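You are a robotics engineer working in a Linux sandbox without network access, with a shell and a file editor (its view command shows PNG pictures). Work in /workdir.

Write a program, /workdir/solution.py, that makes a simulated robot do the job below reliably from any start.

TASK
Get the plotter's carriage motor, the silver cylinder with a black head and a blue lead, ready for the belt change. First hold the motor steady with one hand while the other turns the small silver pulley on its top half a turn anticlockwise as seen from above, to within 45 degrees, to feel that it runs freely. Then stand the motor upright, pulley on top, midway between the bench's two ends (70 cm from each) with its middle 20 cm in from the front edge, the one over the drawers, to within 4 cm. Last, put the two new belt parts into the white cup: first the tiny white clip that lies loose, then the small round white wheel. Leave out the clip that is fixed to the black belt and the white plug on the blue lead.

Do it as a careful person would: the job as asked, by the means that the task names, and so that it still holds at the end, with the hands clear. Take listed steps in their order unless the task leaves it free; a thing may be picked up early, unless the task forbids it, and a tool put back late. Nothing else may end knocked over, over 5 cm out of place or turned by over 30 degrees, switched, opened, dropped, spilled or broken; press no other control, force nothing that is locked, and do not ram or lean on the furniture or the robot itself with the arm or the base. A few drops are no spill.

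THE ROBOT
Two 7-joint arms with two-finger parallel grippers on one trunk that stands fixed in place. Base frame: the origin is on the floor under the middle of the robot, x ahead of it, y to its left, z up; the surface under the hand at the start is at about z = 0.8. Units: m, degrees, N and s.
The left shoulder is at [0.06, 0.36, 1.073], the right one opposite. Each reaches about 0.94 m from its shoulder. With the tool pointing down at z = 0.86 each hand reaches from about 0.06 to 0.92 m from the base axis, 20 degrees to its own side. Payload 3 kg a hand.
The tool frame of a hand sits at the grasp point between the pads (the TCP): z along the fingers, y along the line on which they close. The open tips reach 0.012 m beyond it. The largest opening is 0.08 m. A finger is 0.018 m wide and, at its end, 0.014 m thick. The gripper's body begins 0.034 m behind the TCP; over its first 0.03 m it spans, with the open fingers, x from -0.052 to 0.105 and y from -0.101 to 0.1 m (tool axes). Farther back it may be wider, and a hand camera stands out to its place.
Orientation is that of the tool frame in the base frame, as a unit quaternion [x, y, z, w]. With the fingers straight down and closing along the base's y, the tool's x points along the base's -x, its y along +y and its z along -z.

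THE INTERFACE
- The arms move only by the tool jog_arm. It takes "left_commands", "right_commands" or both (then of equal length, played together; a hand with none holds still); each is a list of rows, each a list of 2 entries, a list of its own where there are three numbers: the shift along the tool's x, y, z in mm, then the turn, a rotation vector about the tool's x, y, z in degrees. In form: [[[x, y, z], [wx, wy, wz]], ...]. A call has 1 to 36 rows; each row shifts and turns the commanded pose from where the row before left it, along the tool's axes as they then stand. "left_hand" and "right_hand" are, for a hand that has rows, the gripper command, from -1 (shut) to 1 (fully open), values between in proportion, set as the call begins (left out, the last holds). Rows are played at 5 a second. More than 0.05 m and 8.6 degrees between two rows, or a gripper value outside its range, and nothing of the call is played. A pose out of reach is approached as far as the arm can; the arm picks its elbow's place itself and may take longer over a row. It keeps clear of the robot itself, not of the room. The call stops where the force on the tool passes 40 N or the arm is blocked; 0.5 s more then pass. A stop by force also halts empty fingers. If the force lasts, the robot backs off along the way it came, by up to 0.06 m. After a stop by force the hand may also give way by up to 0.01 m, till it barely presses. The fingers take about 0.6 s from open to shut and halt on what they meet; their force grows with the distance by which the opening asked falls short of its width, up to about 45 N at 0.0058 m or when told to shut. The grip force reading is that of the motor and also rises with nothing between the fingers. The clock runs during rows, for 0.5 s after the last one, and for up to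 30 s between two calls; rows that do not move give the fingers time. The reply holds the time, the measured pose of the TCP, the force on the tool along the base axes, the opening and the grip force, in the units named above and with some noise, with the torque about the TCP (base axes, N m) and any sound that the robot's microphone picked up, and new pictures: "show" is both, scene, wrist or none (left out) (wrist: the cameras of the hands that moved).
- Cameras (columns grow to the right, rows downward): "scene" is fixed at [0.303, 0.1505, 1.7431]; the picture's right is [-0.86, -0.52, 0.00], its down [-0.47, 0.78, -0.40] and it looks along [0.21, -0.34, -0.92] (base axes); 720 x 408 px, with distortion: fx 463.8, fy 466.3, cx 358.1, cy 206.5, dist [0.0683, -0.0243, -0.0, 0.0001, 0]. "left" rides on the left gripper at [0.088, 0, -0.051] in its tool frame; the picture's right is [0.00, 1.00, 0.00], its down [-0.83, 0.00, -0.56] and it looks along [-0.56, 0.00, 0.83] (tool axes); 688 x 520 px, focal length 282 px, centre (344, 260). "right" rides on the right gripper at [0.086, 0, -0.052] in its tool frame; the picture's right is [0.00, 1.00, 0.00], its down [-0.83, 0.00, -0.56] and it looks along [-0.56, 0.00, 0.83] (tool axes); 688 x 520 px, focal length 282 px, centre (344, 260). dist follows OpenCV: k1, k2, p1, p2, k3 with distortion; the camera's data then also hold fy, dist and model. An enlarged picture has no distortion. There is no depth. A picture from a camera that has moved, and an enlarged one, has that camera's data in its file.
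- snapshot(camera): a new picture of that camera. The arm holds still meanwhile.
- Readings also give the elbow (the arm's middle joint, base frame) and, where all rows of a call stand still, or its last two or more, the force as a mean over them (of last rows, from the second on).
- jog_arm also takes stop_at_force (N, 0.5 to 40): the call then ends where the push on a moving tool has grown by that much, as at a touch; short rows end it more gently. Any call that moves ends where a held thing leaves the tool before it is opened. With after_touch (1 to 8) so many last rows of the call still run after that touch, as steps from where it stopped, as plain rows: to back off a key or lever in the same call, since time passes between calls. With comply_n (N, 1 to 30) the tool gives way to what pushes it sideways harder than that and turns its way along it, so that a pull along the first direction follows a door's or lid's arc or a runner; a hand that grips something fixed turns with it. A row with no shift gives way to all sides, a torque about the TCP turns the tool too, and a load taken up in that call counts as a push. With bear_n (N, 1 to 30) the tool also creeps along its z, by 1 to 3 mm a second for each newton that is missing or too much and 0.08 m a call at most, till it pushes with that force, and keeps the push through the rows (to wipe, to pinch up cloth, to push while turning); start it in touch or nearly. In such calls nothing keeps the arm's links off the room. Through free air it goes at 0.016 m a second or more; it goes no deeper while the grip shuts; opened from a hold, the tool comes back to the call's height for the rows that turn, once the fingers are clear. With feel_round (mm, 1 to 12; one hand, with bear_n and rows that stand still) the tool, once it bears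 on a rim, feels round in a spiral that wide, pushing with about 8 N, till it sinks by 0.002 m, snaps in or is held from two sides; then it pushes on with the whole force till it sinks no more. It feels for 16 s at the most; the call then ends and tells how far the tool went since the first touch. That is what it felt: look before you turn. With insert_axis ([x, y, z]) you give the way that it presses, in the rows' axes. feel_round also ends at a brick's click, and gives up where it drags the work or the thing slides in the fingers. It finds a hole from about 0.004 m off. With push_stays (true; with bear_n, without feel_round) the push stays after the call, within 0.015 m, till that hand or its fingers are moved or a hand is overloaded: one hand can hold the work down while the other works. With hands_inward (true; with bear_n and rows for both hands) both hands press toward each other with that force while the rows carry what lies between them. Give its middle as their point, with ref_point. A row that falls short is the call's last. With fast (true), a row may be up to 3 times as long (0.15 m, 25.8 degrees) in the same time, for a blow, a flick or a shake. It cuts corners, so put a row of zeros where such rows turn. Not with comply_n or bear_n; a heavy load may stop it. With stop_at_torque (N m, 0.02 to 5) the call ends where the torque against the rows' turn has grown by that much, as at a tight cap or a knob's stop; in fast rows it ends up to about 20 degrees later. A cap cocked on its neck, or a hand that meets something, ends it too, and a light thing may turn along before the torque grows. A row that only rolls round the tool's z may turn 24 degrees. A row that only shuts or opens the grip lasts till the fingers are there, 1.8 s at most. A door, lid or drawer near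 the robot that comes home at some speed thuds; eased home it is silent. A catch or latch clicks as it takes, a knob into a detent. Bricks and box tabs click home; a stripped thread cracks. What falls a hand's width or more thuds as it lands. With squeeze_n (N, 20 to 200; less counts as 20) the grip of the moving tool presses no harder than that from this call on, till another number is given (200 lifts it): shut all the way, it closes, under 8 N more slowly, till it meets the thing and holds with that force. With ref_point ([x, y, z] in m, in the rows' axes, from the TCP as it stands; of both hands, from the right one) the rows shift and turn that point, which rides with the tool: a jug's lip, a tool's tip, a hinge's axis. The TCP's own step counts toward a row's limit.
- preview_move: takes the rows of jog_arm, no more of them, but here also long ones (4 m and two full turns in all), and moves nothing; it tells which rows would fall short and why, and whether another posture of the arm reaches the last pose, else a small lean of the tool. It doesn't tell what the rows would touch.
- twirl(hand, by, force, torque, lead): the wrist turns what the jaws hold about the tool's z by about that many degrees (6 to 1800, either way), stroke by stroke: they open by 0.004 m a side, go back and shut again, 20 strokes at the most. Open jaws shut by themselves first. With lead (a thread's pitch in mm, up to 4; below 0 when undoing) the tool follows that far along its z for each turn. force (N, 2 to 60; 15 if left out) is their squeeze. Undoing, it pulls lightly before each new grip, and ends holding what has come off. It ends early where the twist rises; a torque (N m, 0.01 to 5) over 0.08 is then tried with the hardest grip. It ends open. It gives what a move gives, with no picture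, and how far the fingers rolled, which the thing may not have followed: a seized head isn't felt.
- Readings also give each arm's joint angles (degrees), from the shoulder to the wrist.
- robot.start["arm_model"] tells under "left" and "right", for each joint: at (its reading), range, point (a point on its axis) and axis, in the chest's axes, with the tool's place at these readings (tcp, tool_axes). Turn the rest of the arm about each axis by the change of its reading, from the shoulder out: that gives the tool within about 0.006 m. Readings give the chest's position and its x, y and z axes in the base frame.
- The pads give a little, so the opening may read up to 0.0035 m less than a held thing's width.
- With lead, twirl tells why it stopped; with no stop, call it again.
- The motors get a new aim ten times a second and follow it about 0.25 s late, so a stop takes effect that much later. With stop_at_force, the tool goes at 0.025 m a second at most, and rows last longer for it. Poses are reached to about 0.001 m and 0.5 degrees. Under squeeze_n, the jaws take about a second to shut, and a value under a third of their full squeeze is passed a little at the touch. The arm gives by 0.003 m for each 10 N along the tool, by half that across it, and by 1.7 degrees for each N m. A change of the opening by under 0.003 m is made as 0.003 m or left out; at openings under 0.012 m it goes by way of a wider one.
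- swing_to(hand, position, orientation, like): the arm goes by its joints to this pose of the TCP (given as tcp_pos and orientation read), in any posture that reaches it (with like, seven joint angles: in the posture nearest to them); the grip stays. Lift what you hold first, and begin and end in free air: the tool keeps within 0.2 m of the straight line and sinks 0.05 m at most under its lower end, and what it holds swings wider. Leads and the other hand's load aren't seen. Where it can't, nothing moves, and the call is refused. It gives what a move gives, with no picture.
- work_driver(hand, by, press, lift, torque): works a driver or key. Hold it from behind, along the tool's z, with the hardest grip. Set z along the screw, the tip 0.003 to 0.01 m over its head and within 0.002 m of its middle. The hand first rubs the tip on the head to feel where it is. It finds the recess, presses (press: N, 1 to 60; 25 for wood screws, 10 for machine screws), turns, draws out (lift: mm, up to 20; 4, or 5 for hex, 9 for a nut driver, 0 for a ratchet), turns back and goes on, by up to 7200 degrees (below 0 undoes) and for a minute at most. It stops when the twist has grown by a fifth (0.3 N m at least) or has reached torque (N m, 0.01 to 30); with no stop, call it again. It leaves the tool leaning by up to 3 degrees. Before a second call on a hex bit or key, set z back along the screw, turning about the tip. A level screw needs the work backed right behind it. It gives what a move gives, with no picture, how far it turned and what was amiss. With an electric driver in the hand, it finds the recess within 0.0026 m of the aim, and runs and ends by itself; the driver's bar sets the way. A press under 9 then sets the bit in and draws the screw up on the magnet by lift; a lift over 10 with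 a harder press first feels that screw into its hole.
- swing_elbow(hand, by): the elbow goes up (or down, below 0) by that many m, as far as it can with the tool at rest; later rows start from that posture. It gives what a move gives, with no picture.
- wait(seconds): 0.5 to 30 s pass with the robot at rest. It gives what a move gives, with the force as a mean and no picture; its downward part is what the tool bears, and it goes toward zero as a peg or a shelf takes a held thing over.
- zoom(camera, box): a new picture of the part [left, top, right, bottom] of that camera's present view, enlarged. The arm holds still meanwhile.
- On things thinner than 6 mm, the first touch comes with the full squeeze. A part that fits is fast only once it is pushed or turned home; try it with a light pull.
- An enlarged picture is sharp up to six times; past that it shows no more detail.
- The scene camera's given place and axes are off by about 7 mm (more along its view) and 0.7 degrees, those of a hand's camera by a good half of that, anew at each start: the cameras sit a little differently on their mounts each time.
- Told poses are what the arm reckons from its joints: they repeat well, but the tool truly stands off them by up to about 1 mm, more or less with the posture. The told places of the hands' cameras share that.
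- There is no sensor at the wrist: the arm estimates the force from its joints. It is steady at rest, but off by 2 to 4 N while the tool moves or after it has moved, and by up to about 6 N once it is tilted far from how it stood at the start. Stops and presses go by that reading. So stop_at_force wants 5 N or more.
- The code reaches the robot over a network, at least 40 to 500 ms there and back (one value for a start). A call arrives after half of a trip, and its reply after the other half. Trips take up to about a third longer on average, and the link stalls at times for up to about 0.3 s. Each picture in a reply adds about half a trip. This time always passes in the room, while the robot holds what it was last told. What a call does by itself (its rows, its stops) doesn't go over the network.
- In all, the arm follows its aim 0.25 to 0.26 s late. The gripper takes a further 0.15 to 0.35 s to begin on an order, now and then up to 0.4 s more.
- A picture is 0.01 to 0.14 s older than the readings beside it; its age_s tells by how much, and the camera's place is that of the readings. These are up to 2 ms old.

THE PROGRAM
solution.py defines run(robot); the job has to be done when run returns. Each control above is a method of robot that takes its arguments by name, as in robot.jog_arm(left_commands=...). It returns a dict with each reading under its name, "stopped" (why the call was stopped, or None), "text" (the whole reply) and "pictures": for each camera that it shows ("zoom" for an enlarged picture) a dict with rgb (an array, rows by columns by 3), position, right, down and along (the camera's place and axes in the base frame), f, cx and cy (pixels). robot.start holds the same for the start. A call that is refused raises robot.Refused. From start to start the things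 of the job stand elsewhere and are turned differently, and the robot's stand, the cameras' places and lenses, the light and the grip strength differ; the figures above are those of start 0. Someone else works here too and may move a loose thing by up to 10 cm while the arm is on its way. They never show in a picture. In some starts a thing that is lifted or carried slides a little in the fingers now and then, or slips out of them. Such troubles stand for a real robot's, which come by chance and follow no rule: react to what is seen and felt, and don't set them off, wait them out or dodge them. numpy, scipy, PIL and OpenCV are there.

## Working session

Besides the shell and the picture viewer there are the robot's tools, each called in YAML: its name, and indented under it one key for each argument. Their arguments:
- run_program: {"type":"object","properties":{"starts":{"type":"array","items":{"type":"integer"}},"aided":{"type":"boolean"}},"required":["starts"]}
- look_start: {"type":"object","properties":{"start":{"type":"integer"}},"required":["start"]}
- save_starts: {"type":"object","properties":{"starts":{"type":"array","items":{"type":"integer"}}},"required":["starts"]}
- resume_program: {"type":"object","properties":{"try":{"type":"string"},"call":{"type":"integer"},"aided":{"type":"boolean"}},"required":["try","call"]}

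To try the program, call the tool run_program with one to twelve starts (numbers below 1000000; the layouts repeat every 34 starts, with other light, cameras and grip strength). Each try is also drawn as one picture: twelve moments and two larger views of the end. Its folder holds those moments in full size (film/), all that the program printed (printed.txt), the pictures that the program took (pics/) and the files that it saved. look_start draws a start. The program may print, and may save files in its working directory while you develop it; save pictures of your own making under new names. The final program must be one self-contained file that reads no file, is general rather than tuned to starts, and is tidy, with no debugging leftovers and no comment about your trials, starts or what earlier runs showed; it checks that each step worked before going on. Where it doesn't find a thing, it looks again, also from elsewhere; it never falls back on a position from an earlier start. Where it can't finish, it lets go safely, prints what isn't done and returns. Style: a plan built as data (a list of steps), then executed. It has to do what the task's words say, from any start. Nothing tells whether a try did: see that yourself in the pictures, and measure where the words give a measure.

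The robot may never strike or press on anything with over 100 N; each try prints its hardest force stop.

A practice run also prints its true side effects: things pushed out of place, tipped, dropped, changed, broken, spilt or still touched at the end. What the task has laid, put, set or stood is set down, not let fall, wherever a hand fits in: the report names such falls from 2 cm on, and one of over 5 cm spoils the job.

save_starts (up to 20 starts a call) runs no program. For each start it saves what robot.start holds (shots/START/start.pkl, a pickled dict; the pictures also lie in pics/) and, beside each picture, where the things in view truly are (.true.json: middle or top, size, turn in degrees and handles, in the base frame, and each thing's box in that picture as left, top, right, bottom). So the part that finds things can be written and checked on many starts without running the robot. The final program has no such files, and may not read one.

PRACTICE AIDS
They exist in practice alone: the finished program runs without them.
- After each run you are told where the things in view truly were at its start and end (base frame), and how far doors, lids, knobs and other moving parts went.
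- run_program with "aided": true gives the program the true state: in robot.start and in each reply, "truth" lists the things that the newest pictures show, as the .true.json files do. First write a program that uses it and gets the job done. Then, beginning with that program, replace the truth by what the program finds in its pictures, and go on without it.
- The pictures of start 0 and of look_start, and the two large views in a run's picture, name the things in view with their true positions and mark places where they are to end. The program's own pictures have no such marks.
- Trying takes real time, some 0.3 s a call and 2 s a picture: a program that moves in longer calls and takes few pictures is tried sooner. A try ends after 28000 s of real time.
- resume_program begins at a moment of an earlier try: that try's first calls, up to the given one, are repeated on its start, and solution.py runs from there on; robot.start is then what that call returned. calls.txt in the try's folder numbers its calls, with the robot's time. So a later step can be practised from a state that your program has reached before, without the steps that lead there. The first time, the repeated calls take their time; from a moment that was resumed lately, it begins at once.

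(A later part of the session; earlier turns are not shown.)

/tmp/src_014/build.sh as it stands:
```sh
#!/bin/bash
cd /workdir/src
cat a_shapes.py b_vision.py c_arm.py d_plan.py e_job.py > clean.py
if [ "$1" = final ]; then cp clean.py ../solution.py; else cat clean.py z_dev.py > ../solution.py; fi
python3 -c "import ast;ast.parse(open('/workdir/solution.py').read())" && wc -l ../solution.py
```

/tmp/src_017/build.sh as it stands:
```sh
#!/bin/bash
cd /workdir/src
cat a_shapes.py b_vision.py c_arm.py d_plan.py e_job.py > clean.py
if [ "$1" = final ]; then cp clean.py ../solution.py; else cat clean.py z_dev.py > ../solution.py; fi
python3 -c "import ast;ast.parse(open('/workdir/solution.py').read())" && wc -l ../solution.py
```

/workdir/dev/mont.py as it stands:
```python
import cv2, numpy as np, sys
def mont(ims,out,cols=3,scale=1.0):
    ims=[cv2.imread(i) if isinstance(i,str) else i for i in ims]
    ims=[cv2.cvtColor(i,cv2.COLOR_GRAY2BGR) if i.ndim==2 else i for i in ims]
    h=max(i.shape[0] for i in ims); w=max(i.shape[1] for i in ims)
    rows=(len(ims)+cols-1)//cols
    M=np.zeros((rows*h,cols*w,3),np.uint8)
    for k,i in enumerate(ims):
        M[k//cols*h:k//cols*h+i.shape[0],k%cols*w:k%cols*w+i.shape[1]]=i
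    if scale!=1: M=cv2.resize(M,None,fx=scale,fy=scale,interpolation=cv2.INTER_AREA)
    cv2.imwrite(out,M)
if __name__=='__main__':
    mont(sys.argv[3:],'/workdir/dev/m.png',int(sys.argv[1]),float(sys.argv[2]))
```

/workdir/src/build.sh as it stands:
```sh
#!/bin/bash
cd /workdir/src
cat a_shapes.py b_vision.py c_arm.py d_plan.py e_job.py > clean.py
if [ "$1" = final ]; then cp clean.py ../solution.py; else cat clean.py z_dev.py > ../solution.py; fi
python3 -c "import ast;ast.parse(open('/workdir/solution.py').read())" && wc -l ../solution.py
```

View /workdir/dev/m.png

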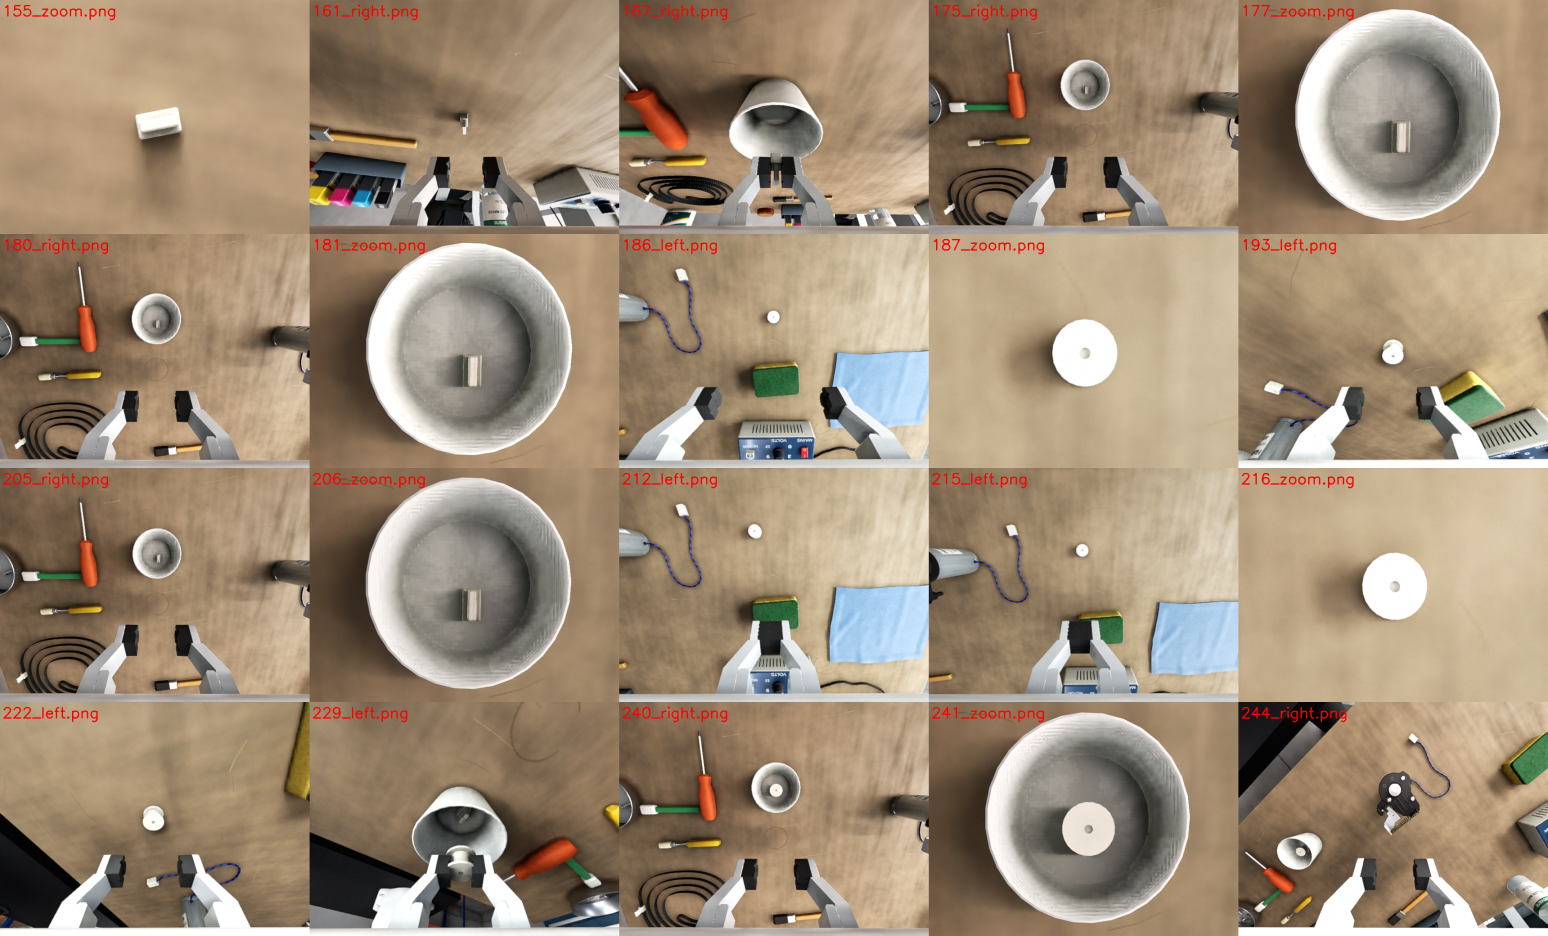

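run_program:
  starts: [2064,2065,2066,2067,2068,2069,2070,2071,2072,2073]

```text
start 2064: the program ran to its end; ended at 314 s after 172 calls; force stops 0; side effects: none; picture: runs/021_start2064/film.png
truly, at the start (base frame, m): carriage motor middle [0.648, -0.066, 0.859], turned -90.0 degrees; motor pulley middle [0.633, -0.056, 0.92], turned to -0.0 degrees (shut 0.0, open 360.0); service bench top [0.67, -0.03, 0.8], turned -90.0 degrees; spare belt clip middle [0.548, -0.111, 0.81], turned -136.0 degrees; rinsing cup middle [0.729, -0.213, 0.828], turned 92.0 degrees; spare idler pulley middle [0.556, 0.065, 0.807], turned -65.0 degrees; left mount screw middle [0.627, -0.034, 0.908], turned -90.0 degrees; rear mount screw middle [0.664, -0.042, 0.908], turned -90.0 degrees; right mount screw middle [0.64, -0.074, 0.908], turned -90.0 degrees; tension spring middle [0.686, -0.079, 0.912], turned -90.0 degrees; motor lead middle [0.612, 0.054, 0.803]; sponge middle [0.685, 0.25, 0.816]; motor lead plug middle [0.492, 0.069, 0.806], turned 90.0 degrees; volts dial middle [0.844, 0.255, 0.861], turned to 0.0 degrees (shut 0.0, open 240.0); star screwdriver middle [0.484, -0.45, 0.813], turned -90.0 degrees; tester power switch middle [0.839, 0.311, 0.855], turned to -12.0 degrees (shut -12.0, open 12.0)
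truly, at the end (base frame, m): carriage motor middle [0.546, -0.032, 0.859], turned -90.0 degrees; motor pulley middle [0.532, -0.022, 0.92], turned to 175.0 degrees (shut 0.0, open 360.0); service bench top [0.67, -0.03, 0.8], turned -90.0 degrees; spare belt clip middle [0.725, -0.203, 0.814], turned -149.0 degrees; rinsing cup middle [0.729, -0.213, 0.828], turned 92.0 degrees; spare idler pulley middle [0.731, -0.223, 0.814], turned 126.0 degrees; star screwdriver middle [0.484, -0.45, 0.813], turned -90.0 degrees; cover screw middle [0.52, -0.653, 0.807], turned -135.0 degrees; foam swab middle [0.548, -0.533, 0.806], turned -90.0 degrees; steel parts dish middle [0.53, -0.65, 0.813], turned -90.0 degrees; cover screw middle [0.539, -0.628, 0.807], turned -130.0 degrees; felt oiler middle [0.628, -0.505, 0.807], turned -87.0 degrees
truly, parts that move: motor pulley turns from 0 (shut) to 360 (open) degrees: -0 at the start, -0.6 to 175 on the way, 175 at the end; volts dial turns from 0 (shut) to 240 (open) degrees: 0 at the start, 0 to 0 on the way, 0 at the end; tester power switch turns from -12 (shut) to 12 (open) degrees: -12 at the start, -12 to -12 on the way, -12 at the end; middle bench drawer slides from 0 (shut) to 330 (open) mm: 0 at the start, 0 to 0 on the way, 0 at the end; left bench drawer slides from 0 (shut) to 330 (open) mm: 0 at the start, 0 to 0 on the way, 0 at the end
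The job is done.

start 2065: the program ran to its end; ended at 377 s after 237 calls; force stops 0; side effects: none; picture: runs/021_start2065/film.png
truly, at the start (base frame, m): carriage motor middle [0.689, -0.018, 0.859], turned -111.0 degrees; motor pulley middle [0.679, -0.004, 0.92], turned to -0.0 degrees (shut 0.0, open 360.0); service bench top [0.72, -0.03, 0.8], turned -90.0 degrees; spare belt clip middle [0.708, -0.348, 0.81], turned -163.0 degrees; rinsing cup middle [0.672, -0.254, 0.828], turned -109.0 degrees; spare idler pulley middle [0.612, 0.219, 0.807], turned 164.0 degrees; left mount screw middle [0.681, 0.019, 0.908], turned -111.0 degrees; rear mount screw middle [0.713, -0.002, 0.908], turned -111.0 degrees; right mount screw middle [0.679, -0.023, 0.908], turned -111.0 degrees; star screwdriver middle [0.534, -0.45, 0.813], turned -90.0 degrees; tension spring middle [0.72, -0.045, 0.912], turned -111.0 degrees; motor lead plug middle [0.593, 0.164, 0.806], turned 69.0 degrees; motor lead middle [0.696, 0.101, 0.803]; sponge middle [0.735, 0.25, 0.816]; felt oiler middle [0.678, -0.505, 0.807], turned -87.0 degrees; foam swab middle [0.597, -0.533, 0.806], turned -90.0 degrees
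truly, at the end (base frame, m): carriage motor middle [0.6, -0.045, 0.859], turned -105.0 degrees; motor pulley middle [0.588, -0.031, 0.92], turned to 176.2 degrees (shut 0.0, open 360.0); service bench top [0.72, -0.03, 0.8], turned -90.0 degrees; spare belt clip middle [0.666, -0.238, 0.814], turned -149.0 degrees; rinsing cup middle [0.672, -0.254, 0.828], turned -109.0 degrees; spare idler pulley middle [0.689, -0.257, 0.811], turned 4.0 degrees; star screwdriver middle [0.534, -0.45, 0.813], turned -90.0 degrees; foam swab middle [0.597, -0.533, 0.806], turned -90.0 degrees; steel parts dish middle [0.58, -0.65, 0.813], turned -90.0 degrees
truly, parts that move: motor pulley turns from 0 (shut) to 360 (open) degrees: -0 at the start, -0 to 176.2 on the way, 176.2 at the end; volts dial turns from 0 (shut) to 240 (open) degrees: 0 at the start, 0 to 0 on the way, 0 at the end; tester power switch turns from -12 (shut) to 12 (open) degrees: -12 at the start, -12 to -12 on the way, -12 at the end; middle bench drawer slides from 0 (shut) to 330 (open) mm: 0 at the start, 0 to 0 on the way, 0 at the end; left bench drawer slides from 0 (shut) to 330 (open) mm: 0 at the start, 0 to 0 on the way, 0 at the end
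put the wheel into the cup: the fingers did not close on the wheel
put the wheel into the cup: stopped in row 36 (right hand): the held thing left the tool; the commanded pose is now the measured one
put the wheel into the cup: stopped in row 4 (right hand): the held thing left the tool; the commanded pose is now the measured one
The job is done.

start 2066: the program ran to its end; ended at 388 s after 213 calls; force stops 0; side effects: none; picture: runs/021_start2066/film.png
truly, at the start (base frame, m): carriage motor middle [0.648, -0.066, 0.859], turned -90.0 degrees; motor pulley middle [0.633, -0.056, 0.92], turned to -0.0 degrees (shut 0.0, open 360.0); service bench top [0.67, -0.03, 0.8], turned -90.0 degrees; spare belt clip middle [0.664, -0.341, 0.81], turned -70.0 degrees; rinsing cup middle [0.551, -0.298, 0.828], turned 179.0 degrees; spare idler pulley middle [0.553, 0.14, 0.807], turned -98.0 degrees; left mount screw middle [0.627, -0.034, 0.908], turned -90.0 degrees; sponge middle [0.685, 0.25, 0.816]; star screwdriver middle [0.484, -0.45, 0.813], turned -90.0 degrees; rear mount screw middle [0.664, -0.042, 0.908], turned -90.0 degrees; right mount screw middle [0.64, -0.074, 0.908], turned -90.0 degrees; motor lead middle [0.611, 0.048, 0.803]; tension spring middle [0.686, -0.079, 0.912], turned -90.0 degrees; motor lead plug middle [0.492, 0.069, 0.806], turned 90.0 degrees; volts dial middle [0.844, 0.255, 0.861], turned to 0.0 degrees (shut 0.0, open 240.0); tester power switch middle [0.839, 0.311, 0.855], turned to -12.0 degrees (shut -12.0, open 12.0)
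truly, at the end (base frame, m): carriage motor middle [0.552, -0.049, 0.859], turned -90.0 degrees; motor pulley middle [0.537, -0.039, 0.92], turned to 176.3 degrees (shut 0.0, open 360.0); service bench top [0.67, -0.03, 0.8], turned -90.0 degrees; spare belt clip middle [0.532, -0.307, 0.814], turned -72.0 degrees; rinsing cup middle [0.551, -0.298, 0.828], turned 179.0 degrees; spare idler pulley middle [0.565, -0.301, 0.811], turned -127.0 degrees; star screwdriver middle [0.484, -0.45, 0.813], turned -90.0 degrees; cover screw middle [0.52, -0.653, 0.807], turned -135.0 degrees; foam swab middle [0.548, -0.533, 0.806], turned -90.0 degrees; steel parts dish middle [0.53, -0.65, 0.813], turned -90.0 degrees; cover screw middle [0.539, -0.628, 0.807], turned -130.0 degrees; cover screw middle [0.54, -0.669, 0.807], turned 100.0 degrees; felt oiler middle [0.628, -0.505, 0.807], turned -87.0 degrees
truly, parts that move: motor pulley turns from 0 (shut) to 360 (open) degrees: -0 at the start, -0.2 to 176.3 on the way, 176.3 at the end; volts dial turns from 0 (shut) to 240 (open) degrees: 0 at the start, 0 to 0 on the way, 0 at the end; tester power switch turns from -12 (shut) to 12 (open) degrees: -12 at the start, -12 to -12 on the way, -12 at the end; middle bench drawer slides from 0 (shut) to 330 (open) mm: 0 at the start, 0 to 0 on the way, 0 at the end
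put the wheel into the cup: stopped in row 16 (right hand): the held thing left the tool; the commanded pose is now the measured one
put the wheel into the cup: stopped in row 12 (right hand): the held thing left the tool; the commanded pose is now the measured one
The job is done.

start 2067: the program ran to its end; ended at 252 s after 167 calls; force stops 0; side effects: none; picture: runs/021_start2067/film.png
truly, at the start (base frame, m): carriage motor middle [0.648, -0.066, 0.859], turned -90.0 degrees; motor pulley middle [0.633, -0.056, 0.92], turned to -0.0 degrees (shut 0.0, open 360.0); spare belt clip middle [0.614, -0.409, 0.81], turned -17.0 degrees; rinsing cup middle [0.541, -0.301, 0.828], turned 114.0 degrees; spare idler pulley middle [0.551, 0.076, 0.807], turned -15.0 degrees; star screwdriver middle [0.484, -0.45, 0.813], turned -90.0 degrees; felt oiler middle [0.628, -0.505, 0.807], turned -87.0 degrees; right mount screw middle [0.64, -0.074, 0.908], turned -90.0 degrees; tension spring middle [0.686, -0.079, 0.912], turned -90.0 degrees; foam swab middle [0.548, -0.533, 0.806], turned -90.0 degrees; rear mount screw middle [0.664, -0.042, 0.908], turned -90.0 degrees; left mount screw middle [0.627, -0.034, 0.908], turned -90.0 degrees; cover screw middle [0.539, -0.628, 0.807], turned -130.0 degrees; steel parts dish middle [0.53, -0.65, 0.813], turned -90.0 degrees; dusting brush middle [0.845, -0.221, 0.804], turned -82.0 degrees; cover screw middle [0.52, -0.653, 0.807], turned -135.0 degrees
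truly, at the end (base frame, m): carriage motor middle [0.553, -0.041, 0.859], turned -90.0 degrees; motor pulley middle [0.538, -0.031, 0.92], turned to 174.6 degrees (shut 0.0, open 360.0); service bench top [0.67, -0.03, 0.8], turned -90.0 degrees; spare belt clip middle [0.541, -0.316, 0.814], turned -23.0 degrees; rinsing cup middle [0.543, -0.301, 0.828], turned 113.0 degrees; spare idler pulley middle [0.55, -0.293, 0.811], turned -2.0 degrees; star screwdriver middle [0.484, -0.45, 0.813], turned -90.0 degrees; cover screw middle [0.52, -0.653, 0.807], turned -135.0 degrees; foam swab middle [0.548, -0.533, 0.806], turned -90.0 degrees; steel parts dish middle [0.53, -0.65, 0.813], turned -90.0 degrees; cover screw middle [0.54, -0.669, 0.807], turned 100.0 degrees; felt oiler middle [0.628, -0.505, 0.807], turned -87.0 degrees
truly, parts that move: motor pulley turns from 0 (shut) to 360 (open) degrees: -0 at the start, -0.5 to 175 on the way, 174.6 at the end; volts dial turns from 0 (shut) to 240 (open) degrees: 0 at the start, 0 to 0 on the way, 0 at the end; tester power switch turns from -12 (shut) to 12 (open) degrees: -12 at the start, -12 to -12 on the way, -12 at the end; middle bench drawer slides from 0 (shut) to 330 (open) mm: 0 at the start, 0 to 0 on the way, 0 at the end; right bench drawer slides from 0 (shut) to 330 (open) mm: 0 at the start, 0 to 0 on the way, 0 at the end; left bench drawer slides from 0 (shut) to 330 (open) mm: 0 at the start, 0 to 0 on the way, 0 at the end
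The job is done.

start 2068: the program ran to its end; ended at 316 s after 170 calls; force stops 0; side effects: none; picture: runs/021_start2068/film.png
truly, at the start (base frame, m): carriage motor middle [0.677, -0.079, 0.859], turned -103.0 degrees; motor pulley middle [0.665, -0.066, 0.92], turned to -0.0 degrees (shut 0.0, open 360.0); service bench top [0.72, -0.03, 0.8], turned -90.0 degrees; spare belt clip middle [0.584, -0.156, 0.81], turned 4.0 degrees; rinsing cup middle [0.744, -0.337, 0.828], turned 108.0 degrees; spare idler pulley middle [0.6, 0.284, 0.807], turned 109.0 degrees; left mount screw middle [0.664, -0.043, 0.908], turned -103.0 degrees; rear mount screw middle [0.698, -0.059, 0.908], turned -103.0 degrees; star screwdriver middle [0.534, -0.45, 0.813], turned -90.0 degrees; right mount screw middle [0.668, -0.085, 0.908], turned -103.0 degrees; sponge middle [0.735, 0.25, 0.816]; motor lead plug middle [0.557, 0.088, 0.806], turned 77.0 degrees; tension spring middle [0.711, -0.101, 0.912], turned -103.0 degrees; motor lead middle [0.668, 0.04, 0.803]; foam swab middle [0.598, -0.533, 0.806], turned -90.0 degrees; felt oiler middle [0.678, -0.505, 0.807], turned -87.0 degrees
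truly, at the end (base frame, m): carriage motor middle [0.603, -0.035, 0.859], turned -103.0 degrees; motor pulley middle [0.591, -0.022, 0.92], turned to 175.2 degrees (shut 0.0, open 360.0); service bench top [0.72, -0.03, 0.8], turned -90.0 degrees; spare belt clip middle [0.744, -0.323, 0.814], turned -10.0 degrees; rinsing cup middle [0.743, -0.336, 0.828], turned 108.0 degrees; spare idler pulley middle [0.748, -0.344, 0.815], turned 32.0 degrees; star screwdriver middle [0.534, -0.45, 0.813], turned -90.0 degrees; cover screw middle [0.57, -0.653, 0.807], turned -135.0 degrees; foam swab middle [0.598, -0.533, 0.806], turned -90.0 degrees; steel parts dish middle [0.58, -0.65, 0.813], turned -90.0 degrees; cover screw middle [0.589, -0.628, 0.807], turned -130.0 degrees; cover screw middle [0.59, -0.669, 0.807], turned 100.0 degrees
truly, parts that move: motor pulley turns from 0 (shut) to 360 (open) degrees: -0 at the start, -1.4 to 175.2 on the way, 175.2 at the end; volts dial turns from 0 (shut) to 240 (open) degrees: 0 at the start, 0 to 0 on the way, 0 at the end; tester power switch turns from -12 (shut) to 12 (open) degrees: -12 at the start, -12 to -12 on the way, -12 at the end; middle bench drawer slides from 0 (shut) to 330 (open) mm: 0 at the start, 0 to 0 on the way, 0 at the end
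The job is done.

start 2069: the program ran to its end; ended at 342 s after 170 calls; force stops 0; side effects: none; picture: runs/021_start2069/film.png
truly, at the start (base frame, m): carriage motor middle [0.597, -0.066, 0.859], turned -90.0 degrees; motor pulley middle [0.583, -0.056, 0.92], turned to -0.0 degrees (shut 0.0, open 360.0); service bench top [0.62, -0.03, 0.8], turned -90.0 degrees; spare belt clip middle [0.571, -0.287, 0.81], turned -63.0 degrees; rinsing cup middle [0.611, -0.194, 0.828], turned 128.0 degrees; spare idler pulley middle [0.49, 0.068, 0.807], turned -88.0 degrees; left mount screw middle [0.577, -0.034, 0.908], turned -90.0 degrees; motor lead plug middle [0.442, 0.069, 0.806], turned 90.0 degrees; right mount screw middle [0.59, -0.074, 0.908], turned -90.0 degrees; rear mount screw middle [0.614, -0.042, 0.908], turned -90.0 degrees; motor lead middle [0.559, 0.049, 0.808]; tension spring middle [0.636, -0.08, 0.912], turned -90.0 degrees; star screwdriver middle [0.434, -0.45, 0.813], turned -90.0 degrees; felt oiler middle [0.578, -0.505, 0.807], turned -87.0 degrees; foam swab middle [0.497, -0.533, 0.806], turned -90.0 degrees; middle bench drawer middle [0.46, -0.03, 0.691], slid to 0.0 (shut 0.0, open 0.33)
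truly, at the end (base frame, m): carriage motor middle [0.503, -0.035, 0.859], turned -90.0 degrees; motor pulley middle [0.488, -0.025, 0.92], turned to 175.9 degrees (shut 0.0, open 360.0); service bench top [0.62, -0.03, 0.8], turned -90.0 degrees; spare belt clip middle [0.603, -0.202, 0.814], turned -56.0 degrees; rinsing cup middle [0.611, -0.194, 0.828], turned 128.0 degrees; spare idler pulley middle [0.618, -0.183, 0.814], turned -7.0 degrees; star screwdriver middle [0.434, -0.45, 0.813], turned -90.0 degrees; foam swab middle [0.497, -0.533, 0.806], turned -90.0 degrees; cover screw middle [0.47, -0.653, 0.807], turned -135.0 degrees; cover screw middle [0.489, -0.628, 0.807], turned -130.0 degrees; steel parts dish middle [0.48, -0.65, 0.813], turned -90.0 degrees; cover screw middle [0.49, -0.669, 0.807], turned 100.0 degrees; felt oiler middle [0.578, -0.505, 0.807], turned -87.0 degrees
truly, parts that move: motor pulley turns from 0 (shut) to 360 (open) degrees: -0 at the start, -0.1 to 176 on the way, 175.9 at the end; middle bench drawer slides from 0 (shut) to 330 (open) mm: 0 at the start, 0 to 0 on the way, 0 at the end; volts dial turns from 0 (shut) to 240 (open) degrees: 0 at the start, 0 to 0 on the way, 0 at the end; tester power switch turns from -12 (shut) to 12 (open) degrees: -12 at the start, -12 to -12 on the way, -12 at the end
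The job is done.

start 2070: the program ran to its end; ended at 447 s after 241 calls; force stops 1, the hardest at 40 N; side effects: none; picture: runs/021_start2070/film.png
truly, at the start (base frame, m): carriage motor middle [0.697, -0.066, 0.859], turned -90.0 degrees; motor pulley middle [0.683, -0.056, 0.92], turned to -0.0 degrees (shut 0.0, open 360.0); service bench top [0.72, -0.03, 0.8], turned -90.0 degrees; spare belt clip middle [0.524, -0.329, 0.81], turned -141.0 degrees; rinsing cup middle [0.613, -0.29, 0.828], turned -87.0 degrees; spare idler pulley middle [0.606, 0.245, 0.807], turned -80.0 degrees; motor lead plug middle [0.542, 0.069, 0.806], turned 90.0 degrees; left mount screw middle [0.677, -0.034, 0.908], turned -90.0 degrees; right mount screw middle [0.69, -0.074, 0.908], turned -90.0 degrees; star screwdriver middle [0.534, -0.45, 0.813], turned -90.0 degrees; rear mount screw middle [0.714, -0.042, 0.908], turned -90.0 degrees; tension spring middle [0.736, -0.08, 0.912], turned -90.0 degrees; motor lead middle [0.661, 0.048, 0.803]; sponge middle [0.735, 0.25, 0.816]; foam swab middle [0.597, -0.533, 0.806], turned -90.0 degrees; felt oiler middle [0.678, -0.505, 0.807], turned -87.0 degrees
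truly, at the end (base frame, m): carriage motor middle [0.602, -0.036, 0.859], turned -90.0 degrees; motor pulley middle [0.587, -0.026, 0.92], turned to 180.8 degrees (shut 0.0, open 360.0); service bench top [0.72, -0.03, 0.8], turned -90.0 degrees; spare belt clip middle [0.619, -0.307, 0.812], turned -164.0 degrees; rinsing cup middle [0.619, -0.291, 0.828], turned -89.0 degrees; spare idler pulley middle [0.623, -0.282, 0.811], turned -84.0 degrees; star screwdriver middle [0.534, -0.45, 0.813], turned -90.0 degrees; cover screw middle [0.57, -0.653, 0.807], turned -135.0 degrees; foam swab middle [0.597, -0.533, 0.806], turned -90.0 degrees; steel parts dish middle [0.58, -0.65, 0.813], turned -90.0 degrees
truly, parts that move: motor pulley turns from 0 (shut) to 360 (open) degrees: -0 at the start, -0 to 180.8 on the way, 180.8 at the end; volts dial turns from 0 (shut) to 240 (open) degrees: 0 at the start, 0 to 0 on the way, 0 at the end; tester power switch turns from -12 (shut) to 12 (open) degrees: -12 at the start, -12 to -12 on the way, -12 at the end; middle bench drawer slides from 0 (shut) to 330 (open) mm: 0 at the start, 0 to 0 on the way, 0 at the end
The job is done.

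start 2071: the program ran to its end; ended at 394 s after 197 calls; force stops 0; side effects: none; picture: runs/021_start2071/film.png
truly, at the start (base frame, m): carriage motor middle [0.647, -0.016, 0.859], turned -90.0 degrees; motor pulley middle [0.633, -0.006, 0.92], turned to -0.0 degrees (shut 0.0, open 360.0); service bench top [0.67, 0.02, 0.8], turned -90.0 degrees; spare belt clip middle [0.723, -0.08, 0.81], turned 54.0 degrees; rinsing cup middle [0.605, -0.272, 0.828], turned 14.0 degrees; spare idler pulley middle [0.568, 0.317, 0.807], turned 53.0 degrees; right mount screw middle [0.64, -0.024, 0.908], turned -90.0 degrees; tension spring middle [0.686, -0.03, 0.912], turned -90.0 degrees; left mount screw middle [0.627, 0.016, 0.908], turned -90.0 degrees; rear mount screw middle [0.664, 0.008, 0.908], turned -90.0 degrees; motor lead plug middle [0.492, 0.119, 0.806], turned 90.0 degrees; motor lead middle [0.611, 0.098, 0.803]; star screwdriver middle [0.484, -0.4, 0.813], turned -90.0 degrees; sponge middle [0.685, 0.3, 0.816]; felt oiler middle [0.628, -0.455, 0.807], turned -87.0 degrees; dusting brush middle [0.845, -0.172, 0.804], turned -82.0 degrees
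truly, at the end (base frame, m): carriage motor middle [0.548, 0.018, 0.859], turned -91.0 degrees; motor pulley middle [0.534, 0.028, 0.92], turned to 176.1 degrees (shut 0.0, open 360.0); service bench top [0.67, 0.02, 0.8], turned -90.0 degrees; spare belt clip middle [0.612, -0.28, 0.814], turned 34.0 degrees; rinsing cup middle [0.605, -0.272, 0.828], turned 14.0 degrees; spare idler pulley middle [0.594, -0.266, 0.811], turned -23.0 degrees; cover screw middle [0.52, -0.603, 0.807], turned -135.0 degrees; steel parts dish middle [0.53, -0.6, 0.813], turned -90.0 degrees; cover screw middle [0.539, -0.578, 0.807], turned -130.0 degrees; cover screw middle [0.54, -0.619, 0.807], turned 100.0 degrees; foam swab middle [0.547, -0.483, 0.806], turned -90.0 degrees; star screwdriver middle [0.484, -0.4, 0.813], turned -90.0 degrees
truly, parts that move: motor pulley turns from 0 (shut) to 360 (open) degrees: -0 at the start, -0.4 to 176.2 on the way, 176.1 at the end; volts dial turns from 0 (shut) to 240 (open) degrees: 0 at the start, 0 to 0 on the way, 0 at the end; tester power switch turns from -12 (shut) to 12 (open) degrees: -12 at the start, -12 to -12 on the way, -12 at the end; middle bench drawer slides from 0 (shut) to 330 (open) mm: 0 at the start, 0 to 0 on the way, 0 at the end; right bench drawer slides from 0 (shut) to 330 (open) mm: 0 at the start, 0 to 0 on the way, 0 at the end
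put the wheel into the cup: the fingers did not close on the wheel
The job is done.

start 2072: the program ran to its end; ended at 307 s after 195 calls; force stops 0; side effects: none; picture: runs/021_start2072/film.png
truly, at the start (base frame, m): carriage motor middle [0.698, -0.116, 0.859], turned -90.0 degrees; motor pulley middle [0.683, -0.106, 0.92], turned to -0.0 degrees (shut 0.0, open 360.0); service bench top [0.72, -0.08, 0.8], turned -90.0 degrees; spare belt clip middle [0.539, -0.284, 0.81], turned 165.0 degrees; rinsing cup middle [0.542, -0.399, 0.828], turned 82.0 degrees; spare idler pulley middle [0.618, 0.214, 0.807], turned 174.0 degrees; star screwdriver middle [0.534, -0.5, 0.813], turned -90.0 degrees; motor lead plug middle [0.542, 0.019, 0.806], turned 90.0 degrees; left mount screw middle [0.677, -0.084, 0.908], turned -90.0 degrees; foam swab middle [0.598, -0.583, 0.806], turned -90.0 degrees; felt oiler middle [0.678, -0.555, 0.807], turned -87.0 degrees; motor lead middle [0.661, -0.002, 0.803]; rear mount screw middle [0.714, -0.092, 0.908], turned -90.0 degrees; sponge middle [0.735, 0.2, 0.816]; right mount screw middle [0.69, -0.124, 0.908], turned -90.0 degrees; cover screw middle [0.589, -0.678, 0.807], turned -130.0 degrees
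truly, at the end (base frame, m): carriage motor middle [0.604, -0.085, 0.859], turned -90.0 degrees; motor pulley middle [0.59, -0.075, 0.92], turned to 170.9 degrees (shut 0.0, open 360.0); service bench top [0.72, -0.08, 0.8], turned -90.0 degrees; spare belt clip middle [0.545, -0.381, 0.814], turned 169.0 degrees; rinsing cup middle [0.542, -0.399, 0.828], turned 82.0 degrees; spare idler pulley middle [0.531, -0.405, 0.814], turned 154.0 degrees; star screwdriver middle [0.534, -0.5, 0.813], turned -90.0 degrees; foam swab middle [0.598, -0.583, 0.806], turned -90.0 degrees; cover screw middle [0.57, -0.703, 0.807], turned -135.0 degrees; steel parts dish middle [0.58, -0.7, 0.813], turned -90.0 degrees
truly, parts that move: motor pulley turns from 0 (shut) to 360 (open) degrees: -0 at the start, -1 to 171.2 on the way, 170.9 at the end; left bench drawer slides from 0 (shut) to 330 (open) mm: 0 at the start, 0 to 0 on the way, 0 at the end; tester power switch turns from -12 (shut) to 12 (open) degrees: -12 at the start, -12 to -12 on the way, -12 at the end; volts dial turns from 0 (shut) to 240 (open) degrees: 0 at the start, 0 to 0 on the way, 0 at the end; middle bench drawer slides from 0 (shut) to 330 (open) mm: 0 at the start, 0 to 0 on the way, 0 at the end
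put the wheel into the cup: the wheel is no longer where it was
The job is done.

start 2073: the program ran to its end; ended at 401 s after 234 calls; force stops 0; side effects: none; picture: runs/021_start2073/film.png
truly, at the start (base frame, m): carriage motor middle [0.698, -0.066, 0.859], turned -90.0 degrees; motor pulley middle [0.683, -0.056, 0.92], turned to -0.0 degrees (shut 0.0, open 360.0); service bench top [0.72, -0.03, 0.8], turned -90.0 degrees; spare belt clip middle [0.818, -0.203, 0.81], turned -102.0 degrees; rinsing cup middle [0.68, -0.3, 0.828], turned -157.0 degrees; spare idler pulley middle [0.605, 0.28, 0.807], turned -25.0 degrees; left mount screw middle [0.677, -0.034, 0.908], turned -90.0 degrees; motor lead plug middle [0.542, 0.069, 0.806], turned 90.0 degrees; rear mount screw middle [0.714, -0.042, 0.908], turned -90.0 degrees; motor lead middle [0.661, 0.048, 0.803]; right mount screw middle [0.69, -0.074, 0.908], turned -90.0 degrees; sponge middle [0.735, 0.25, 0.816]; tension spring middle [0.736, -0.079, 0.912], turned -90.0 degrees; star screwdriver middle [0.534, -0.45, 0.813], turned -90.0 degrees; volts dial middle [0.894, 0.255, 0.861], turned to 0.0 degrees (shut 0.0, open 240.0); middle bench drawer middle [0.56, -0.03, 0.691], slid to 0.0 (shut 0.0, open 0.33)
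truly, at the end (base frame, m): carriage motor middle [0.6, -0.031, 0.859], turned -90.0 degrees; motor pulley middle [0.586, -0.021, 0.92], turned to 172.2 degrees (shut 0.0, open 360.0); service bench top [0.72, -0.03, 0.8], turned -90.0 degrees; spare belt clip middle [0.691, -0.301, 0.814], turned -109.0 degrees; rinsing cup middle [0.68, -0.299, 0.828], turned -157.0 degrees; spare idler pulley middle [0.662, -0.3, 0.811], turned -92.0 degrees; star screwdriver middle [0.534, -0.45, 0.813], turned -90.0 degrees; cover screw middle [0.57, -0.653, 0.807], turned -135.0 degrees; foam swab middle [0.598, -0.533, 0.806], turned -90.0 degrees; steel parts dish middle [0.58, -0.65, 0.813], turned -90.0 degrees; cover screw middle [0.589, -0.628, 0.807], turned -130.0 degrees; cover screw middle [0.59, -0.669, 0.807], turned 100.0 degrees
truly, parts that move: motor pulley turns from 0 (shut) to 360 (open) degrees: -0 at the start, -0.6 to 172.2 on the way, 172.2 at the end; volts dial turns from 0 (shut) to 240 (open) degrees: 0 at the start, 0 to 0 on the way, 0 at the end; middle bench drawer slides from 0 (shut) to 330 (open) mm: 0 at the start, 0 to 0 on the way, 0 at the end; tester power switch turns from -12 (shut) to 12 (open) degrees: -12 at the start, -12 to -12 on the way, -12 at the end
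put the wheel into the cup: the wheel is no longer where it was
The job is done.
```

```bash
cd /workdir/runs/021_start2070; cat printed.txt; grep -v -E "jog_arm$|preview_move$|snapshot$|zoom$" calls.txt | head; python3 - <<'E'
import glob,cv2,sys,os
sys.path.insert(0,'/workdir/dev')
from mont import mont
F=sorted(glob.glob('pics/*.png'))
print(len(F))
F=F[-30:]
ims=[]
for f in F:
    im=cv2.imread(f); cv2.putText(im,os.path.basename(f),(5,40),0,1.4,(0,0,255),3); ims.append(im)
mont(ims,'/workdir/dev/m.png',6,0.38)
E
```

```text
The job is done.
36 64.8 s swing_to
78 153.6 s swing_to
63
```

View /workdir/dev/m.png

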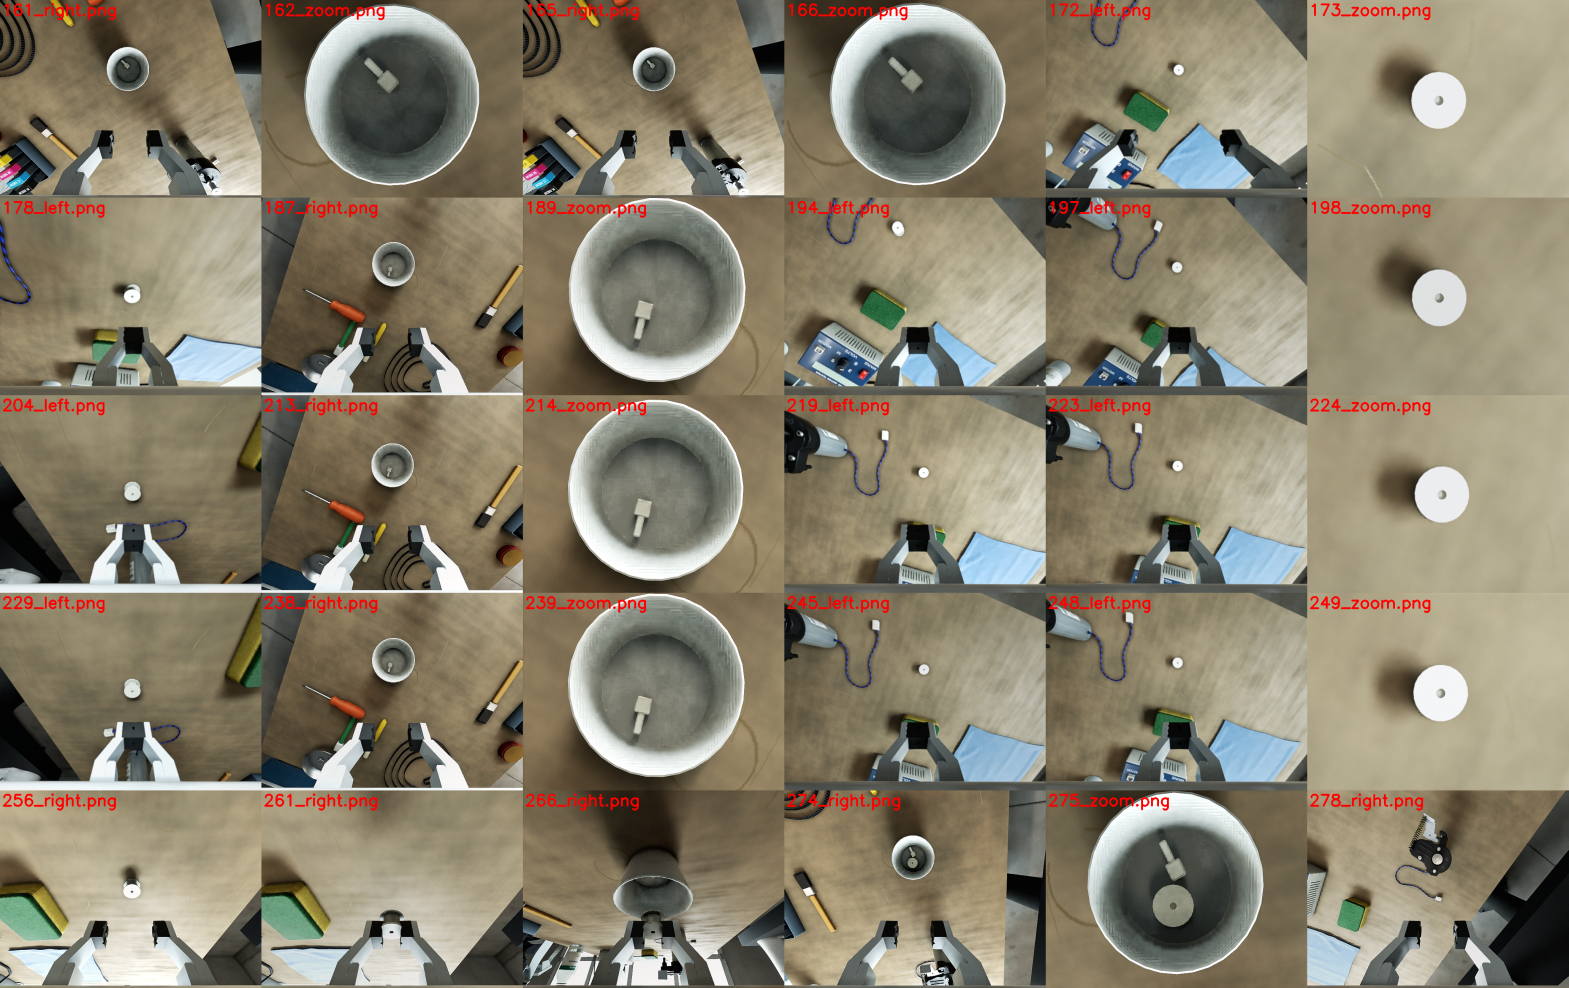

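```bash
cd /workdir/src; cp clean.py /tmp/final_021.py; cp -r /workdir/src /tmp/src_021; ./build.sh
```

```text
1584 ../solution.py
```

run_program:
  starts: [2070]
  aided: true

```text
start 2070: the program ran to its end; ended at 527 s after 283 calls; force stops 0; side effects: none; picture: runs/022_start2070/film.png
truly, at the start (base frame, m): carriage motor middle [0.697, -0.066, 0.859], turned -90.0 degrees; motor pulley middle [0.683, -0.056, 0.92], turned to -0.0 degrees (shut 0.0, open 360.0); service bench top [0.72, -0.03, 0.8], turned -90.0 degrees; spare belt clip middle [0.524, -0.329, 0.81], turned -141.0 degrees; rinsing cup middle [0.613, -0.29, 0.828], turned -87.0 degrees; spare idler pulley middle [0.606, 0.245, 0.807], turned -80.0 degrees; motor lead plug middle [0.542, 0.069, 0.806], turned 90.0 degrees; left mount screw middle [0.677, -0.034, 0.908], turned -90.0 degrees; right mount screw middle [0.69, -0.074, 0.908], turned -90.0 degrees; star screwdriver middle [0.534, -0.45, 0.813], turned -90.0 degrees; rear mount screw middle [0.714, -0.042, 0.908], turned -90.0 degrees; tension spring middle [0.736, -0.08, 0.912], turned -90.0 degrees; motor lead middle [0.661, 0.048, 0.803]; sponge middle [0.735, 0.25, 0.816]; foam swab middle [0.597, -0.533, 0.806], turned -90.0 degrees; felt oiler middle [0.678, -0.505, 0.807], turned -87.0 degrees
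truly, at the end (base frame, m): carriage motor middle [0.603, -0.036, 0.859], turned -90.0 degrees; motor pulley middle [0.589, -0.026, 0.92], turned to 179.9 degrees (shut 0.0, open 360.0); service bench top [0.72, -0.03, 0.8], turned -90.0 degrees; spare belt clip middle [0.598, -0.295, 0.808], turned -95.0 degrees; rinsing cup middle [0.616, -0.292, 0.828], turned -89.0 degrees; spare idler pulley middle [0.624, -0.296, 0.811], turned -138.0 degrees; star screwdriver middle [0.534, -0.45, 0.813], turned -90.0 degrees; cover screw middle [0.57, -0.653, 0.807], turned -135.0 degrees; foam swab middle [0.597, -0.533, 0.806], turned -90.0 degrees; steel parts dish middle [0.58, -0.65, 0.813], turned -90.0 degrees
truly, parts that move: motor pulley turns from 0 (shut) to 360 (open) degrees: -0 at the start, -0.9 to 179.9 on the way, 179.9 at the end; volts dial turns from 0 (shut) to 240 (open) degrees: 0 at the start, 0 to 0 on the way, 0 at the end; tester power switch turns from -12 (shut) to 12 (open) degrees: -12 at the start, -12 to -12 on the way, -12 at the end; middle bench drawer slides from 0 (shut) to 330 (open) mm: 0 at the start, 0 to 0 on the way, 0 at the end; right bench drawer slides from 0 (shut) to 330 (open) mm: 0 at the start, 0 to 0 on the way, 0 at the end
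put the wheel into the cup: the wheel is no longer where it was
The job is done.
clock 527 calls 284 real 927
```

```bash
cd /workdir/runs; awk '/locate_part _ wheel/{f=1} f' 022_start2070/log.txt | grep -E "way_into|drag|creep|slide_clear|lead_came|TRUTH (spare idler|motor lead plug|carriage)|STOP|RAISED|locate_part" | cut -c1-190 | head -24
```

```text
[145 268s] locate_part _ wheel -> (T(0.6062,0.2452,90,s0.90),<6>) 
[145 268s] way_into_open ([ 0.3938 -0.0274],[ 1.     -0.0087]) T(0.6062,0.2452,90,s0.90) <4579> -> [0.    0.024 0.   ] 
[151 282s] creep left P(0.606,0.245,0.827,f15,p0) -> False at P(0.606,0.245,0.828,f15,p-0) w 0.0000 F [0.2, -0.7, 0.2]
[152 286s]    TRUTH spare idler pulley [0.607, 0.268, 0.807] -80.0 0 moved 23
[152 286s] drag left [0.    0.024 0.   ] -> None at P(0.607,0.268,0.826,f15,p0) w 0.0000 F [-1.1, -2.1, 7.1]
[153 289s] slide_clear _ wheel T(0.6062,0.2452,90,s0.90) <6> -> True 
[168 307s] locate_part _ wheel -> (T(0.6065,0.2683,90,s0.90),<3>) 
[168 307s] way_into_open ([ 0.3938 -0.0274],[ 1.     -0.0087]) T(0.6065,0.2683,90,s0.90) <5205> -> [0.0062 0.0232 0.    ] 
[174 321s] creep left P(0.606,0.268,0.827,f0,p0) -> False at P(0.607,0.269,0.827,f0,p-0) w 0.0000 F [-1.0, 1.3, -1.6]
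[175 325s]    TRUTH spare idler pulley [0.613, 0.29, 0.807] -80.0 0 moved 23
[175 325s] drag left [0.0062 0.0232 0.    ] -> None at P(0.613,0.291,0.826,f0,p0) w 0.0000 F [-1.6, -4.3, 5.7]
[176 328s] slide_clear _ wheel T(0.6065,0.2683,90,s0.90) <3> -> True 
[191 347s] locate_part _ wheel -> (T(0.6127,0.2905,135,s0.90),<4>) 
[191 347s] way_into_open ([ 0.3938 -0.0274],[ 1.     -0.0087]) T(0.6127,0.2905,135,s0.90) <6211> -> [0.    0.024 0.   ] 
[197 361s] creep left P(0.612,0.290,0.827,f15,p0) -> False at P(0.613,0.290,0.827,f15,p-0) w 0.0000 F [-1.9, 1.1, 0.2]
[198 365s]    TRUTH spare idler pulley [0.614, 0.313, 0.807] -80.0 0 moved 23
[198 365s] drag left [0.    0.024 0.   ] -> None at P(0.614,0.313,0.826,f15,p0) w 0.0000 F [-0.3, -1.4, 7.3]
[199 368s] slide_clear _ wheel T(0.6127,0.2905,135,s0.90) <4> -> True 
[214 386s] locate_part _ wheel -> (T(0.6131,0.3138,135,s0.92),[[0.6131 0.2958 0.804 ]]) 
[214 386s] slide_clear _ wheel T(0.6131,0.3138,135,s0.92) [[0.6131 0.2958 0.804 ]] -> False 
[220 401s] creep left P(0.613,0.314,0.819,f30,p0) -> False at P(0.613,0.315,0.820,f30,p0) w 0.0420 F [-2.1, 1.9, 0.1]
[222 406s]    TRUTH spare idler pulley [0.613, 0.316, 0.867] -79.0 0 moved 60
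[223 406s] lead_came_up _ _ -> False 
[225 415s]    TRUTH spare idler pulley [0.503, -0.077, 0.831] -119.0 0 moved 410
```

```bash
cd /workdir/runs/021_start2070; sed -n '141,156p' calls.txt; cat > /workdir/solution.py <<'E'
def run(robot):
    s = robot.start
    print(s["stopped"], s["left_tcp_pos"], s["left_ft_force"], s["left_width"])
E
```

```text
141 256.8 s jog_arm
142 257.2 s snapshot
143 257.9 s zoom
144 259.6 s preview_move
145 262.9 s jog_arm
146 264.7 s jog_arm
147 267.0 s jog_arm
148 267.4 s snapshot
149 270.9 s jog_arm
150 274.8 s jog_arm
151 277.6 s jog_arm
152 278.0 s preview_move
153 281.1 s jog_arm
154 281.5 s preview_move
155 285.1 s jog_arm
156 285.6 s snapshot
```

resume_program:
  try: "021_start2070"
  call: 150
  aided: true

```text
start 2070: the program ran to its end; ended at 275 s after 0 calls; force stops 1, the hardest at 40 N; side effects: none; picture: runs/023_start2070/film.png
truly, at the start (base frame, m): carriage motor middle [0.697, -0.066, 0.859], turned -90.0 degrees; motor pulley middle [0.683, -0.056, 0.92], turned to -0.0 degrees (shut 0.0, open 360.0); service bench top [0.72, -0.03, 0.8], turned -90.0 degrees; spare belt clip middle [0.524, -0.329, 0.81], turned -141.0 degrees; rinsing cup middle [0.613, -0.29, 0.828], turned -87.0 degrees; spare idler pulley middle [0.606, 0.245, 0.807], turned -80.0 degrees; motor lead plug middle [0.542, 0.069, 0.806], turned 90.0 degrees; left mount screw middle [0.677, -0.034, 0.908], turned -90.0 degrees; right mount screw middle [0.69, -0.074, 0.908], turned -90.0 degrees; star screwdriver middle [0.534, -0.45, 0.813], turned -90.0 degrees; rear mount screw middle [0.714, -0.042, 0.908], turned -90.0 degrees; tension spring middle [0.736, -0.08, 0.912], turned -90.0 degrees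; motor lead middle [0.661, 0.048, 0.803]; sponge middle [0.735, 0.25, 0.816]; foam swab middle [0.597, -0.533, 0.806], turned -90.0 degrees; felt oiler middle [0.678, -0.505, 0.807], turned -87.0 degrees
truly, at the end (base frame, m): carriage motor middle [0.602, -0.036, 0.859], turned -90.0 degrees; motor pulley middle [0.587, -0.026, 0.92], turned to 180.8 degrees (shut 0.0, open 360.0); service bench top [0.72, -0.03, 0.8], turned -90.0 degrees; spare belt clip middle [0.616, -0.306, 0.812], turned -164.0 degrees; rinsing cup middle [0.617, -0.29, 0.828], turned -89.0 degrees; spare idler pulley middle [0.568, 0.163, 0.807], turned -74.0 degrees; sponge middle [0.735, 0.25, 0.816]; left bench drawer middle [0.56, 0.391, 0.691], slid to 0.0 (shut 0.0, open 0.33); motor lead middle [0.62, 0.059, 0.803]; motor lead plug middle [0.527, 0.074, 0.806], turned 104.0 degrees; rear mount screw middle [0.618, -0.012, 0.908], turned -90.0 degrees; tester power switch middle [0.889, 0.311, 0.855], turned to -12.0 degrees (shut -12.0, open 12.0); volts dial middle [0.894, 0.255, 0.861], turned to 0.0 degrees (shut 0.0, open 240.0); blue rag middle [0.777, 0.503, 0.803], its own corners [[0.667, 0.619, 0.803], [0.678, 0.382, 0.803], [0.879, 0.39, 0.803], [0.868, 0.626, 0.803]], 100% lying open; motor tester middle [0.915, 0.25, 0.829], turned -90.0 degrees; middle bench drawer middle [0.56, -0.03, 0.691], slid to 0.0 (shut 0.0, open 0.33)
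truly, parts that move: motor pulley turns from 0 (shut) to 360 (open) degrees: -0 at the start, -0 to 180.8 on the way, 180.8 at the end; volts dial turns from 0 (shut) to 240 (open) degrees: 0 at the start, 0 to 0 on the way, 0 at the end; tester power switch turns from -12 (shut) to 12 (open) degrees: -12 at the start, -12 to -12 on the way, -12 at the end; middle bench drawer slides from 0 (shut) to 330 (open) mm: 0 at the start, 0 to 0 on the way, 0 at the end; right bench drawer slides from 0 (shut) to 330 (open) mm: 0 at the start, 0 to 0 on the way, 0 at the end; left bench drawer slides from 0 (shut) to 330 (open) mm: 0 at the start, 0 to 0 on the way, 0 at the end
stopped in row 15 (left hand): the force on the tool passed its limit at 40 N (the readings are from after the stop); the commanded pose is now the measured one [0.6053, 0.2637, 0.8122] [-1.1, 1.1, 0.8] 0.0099
```

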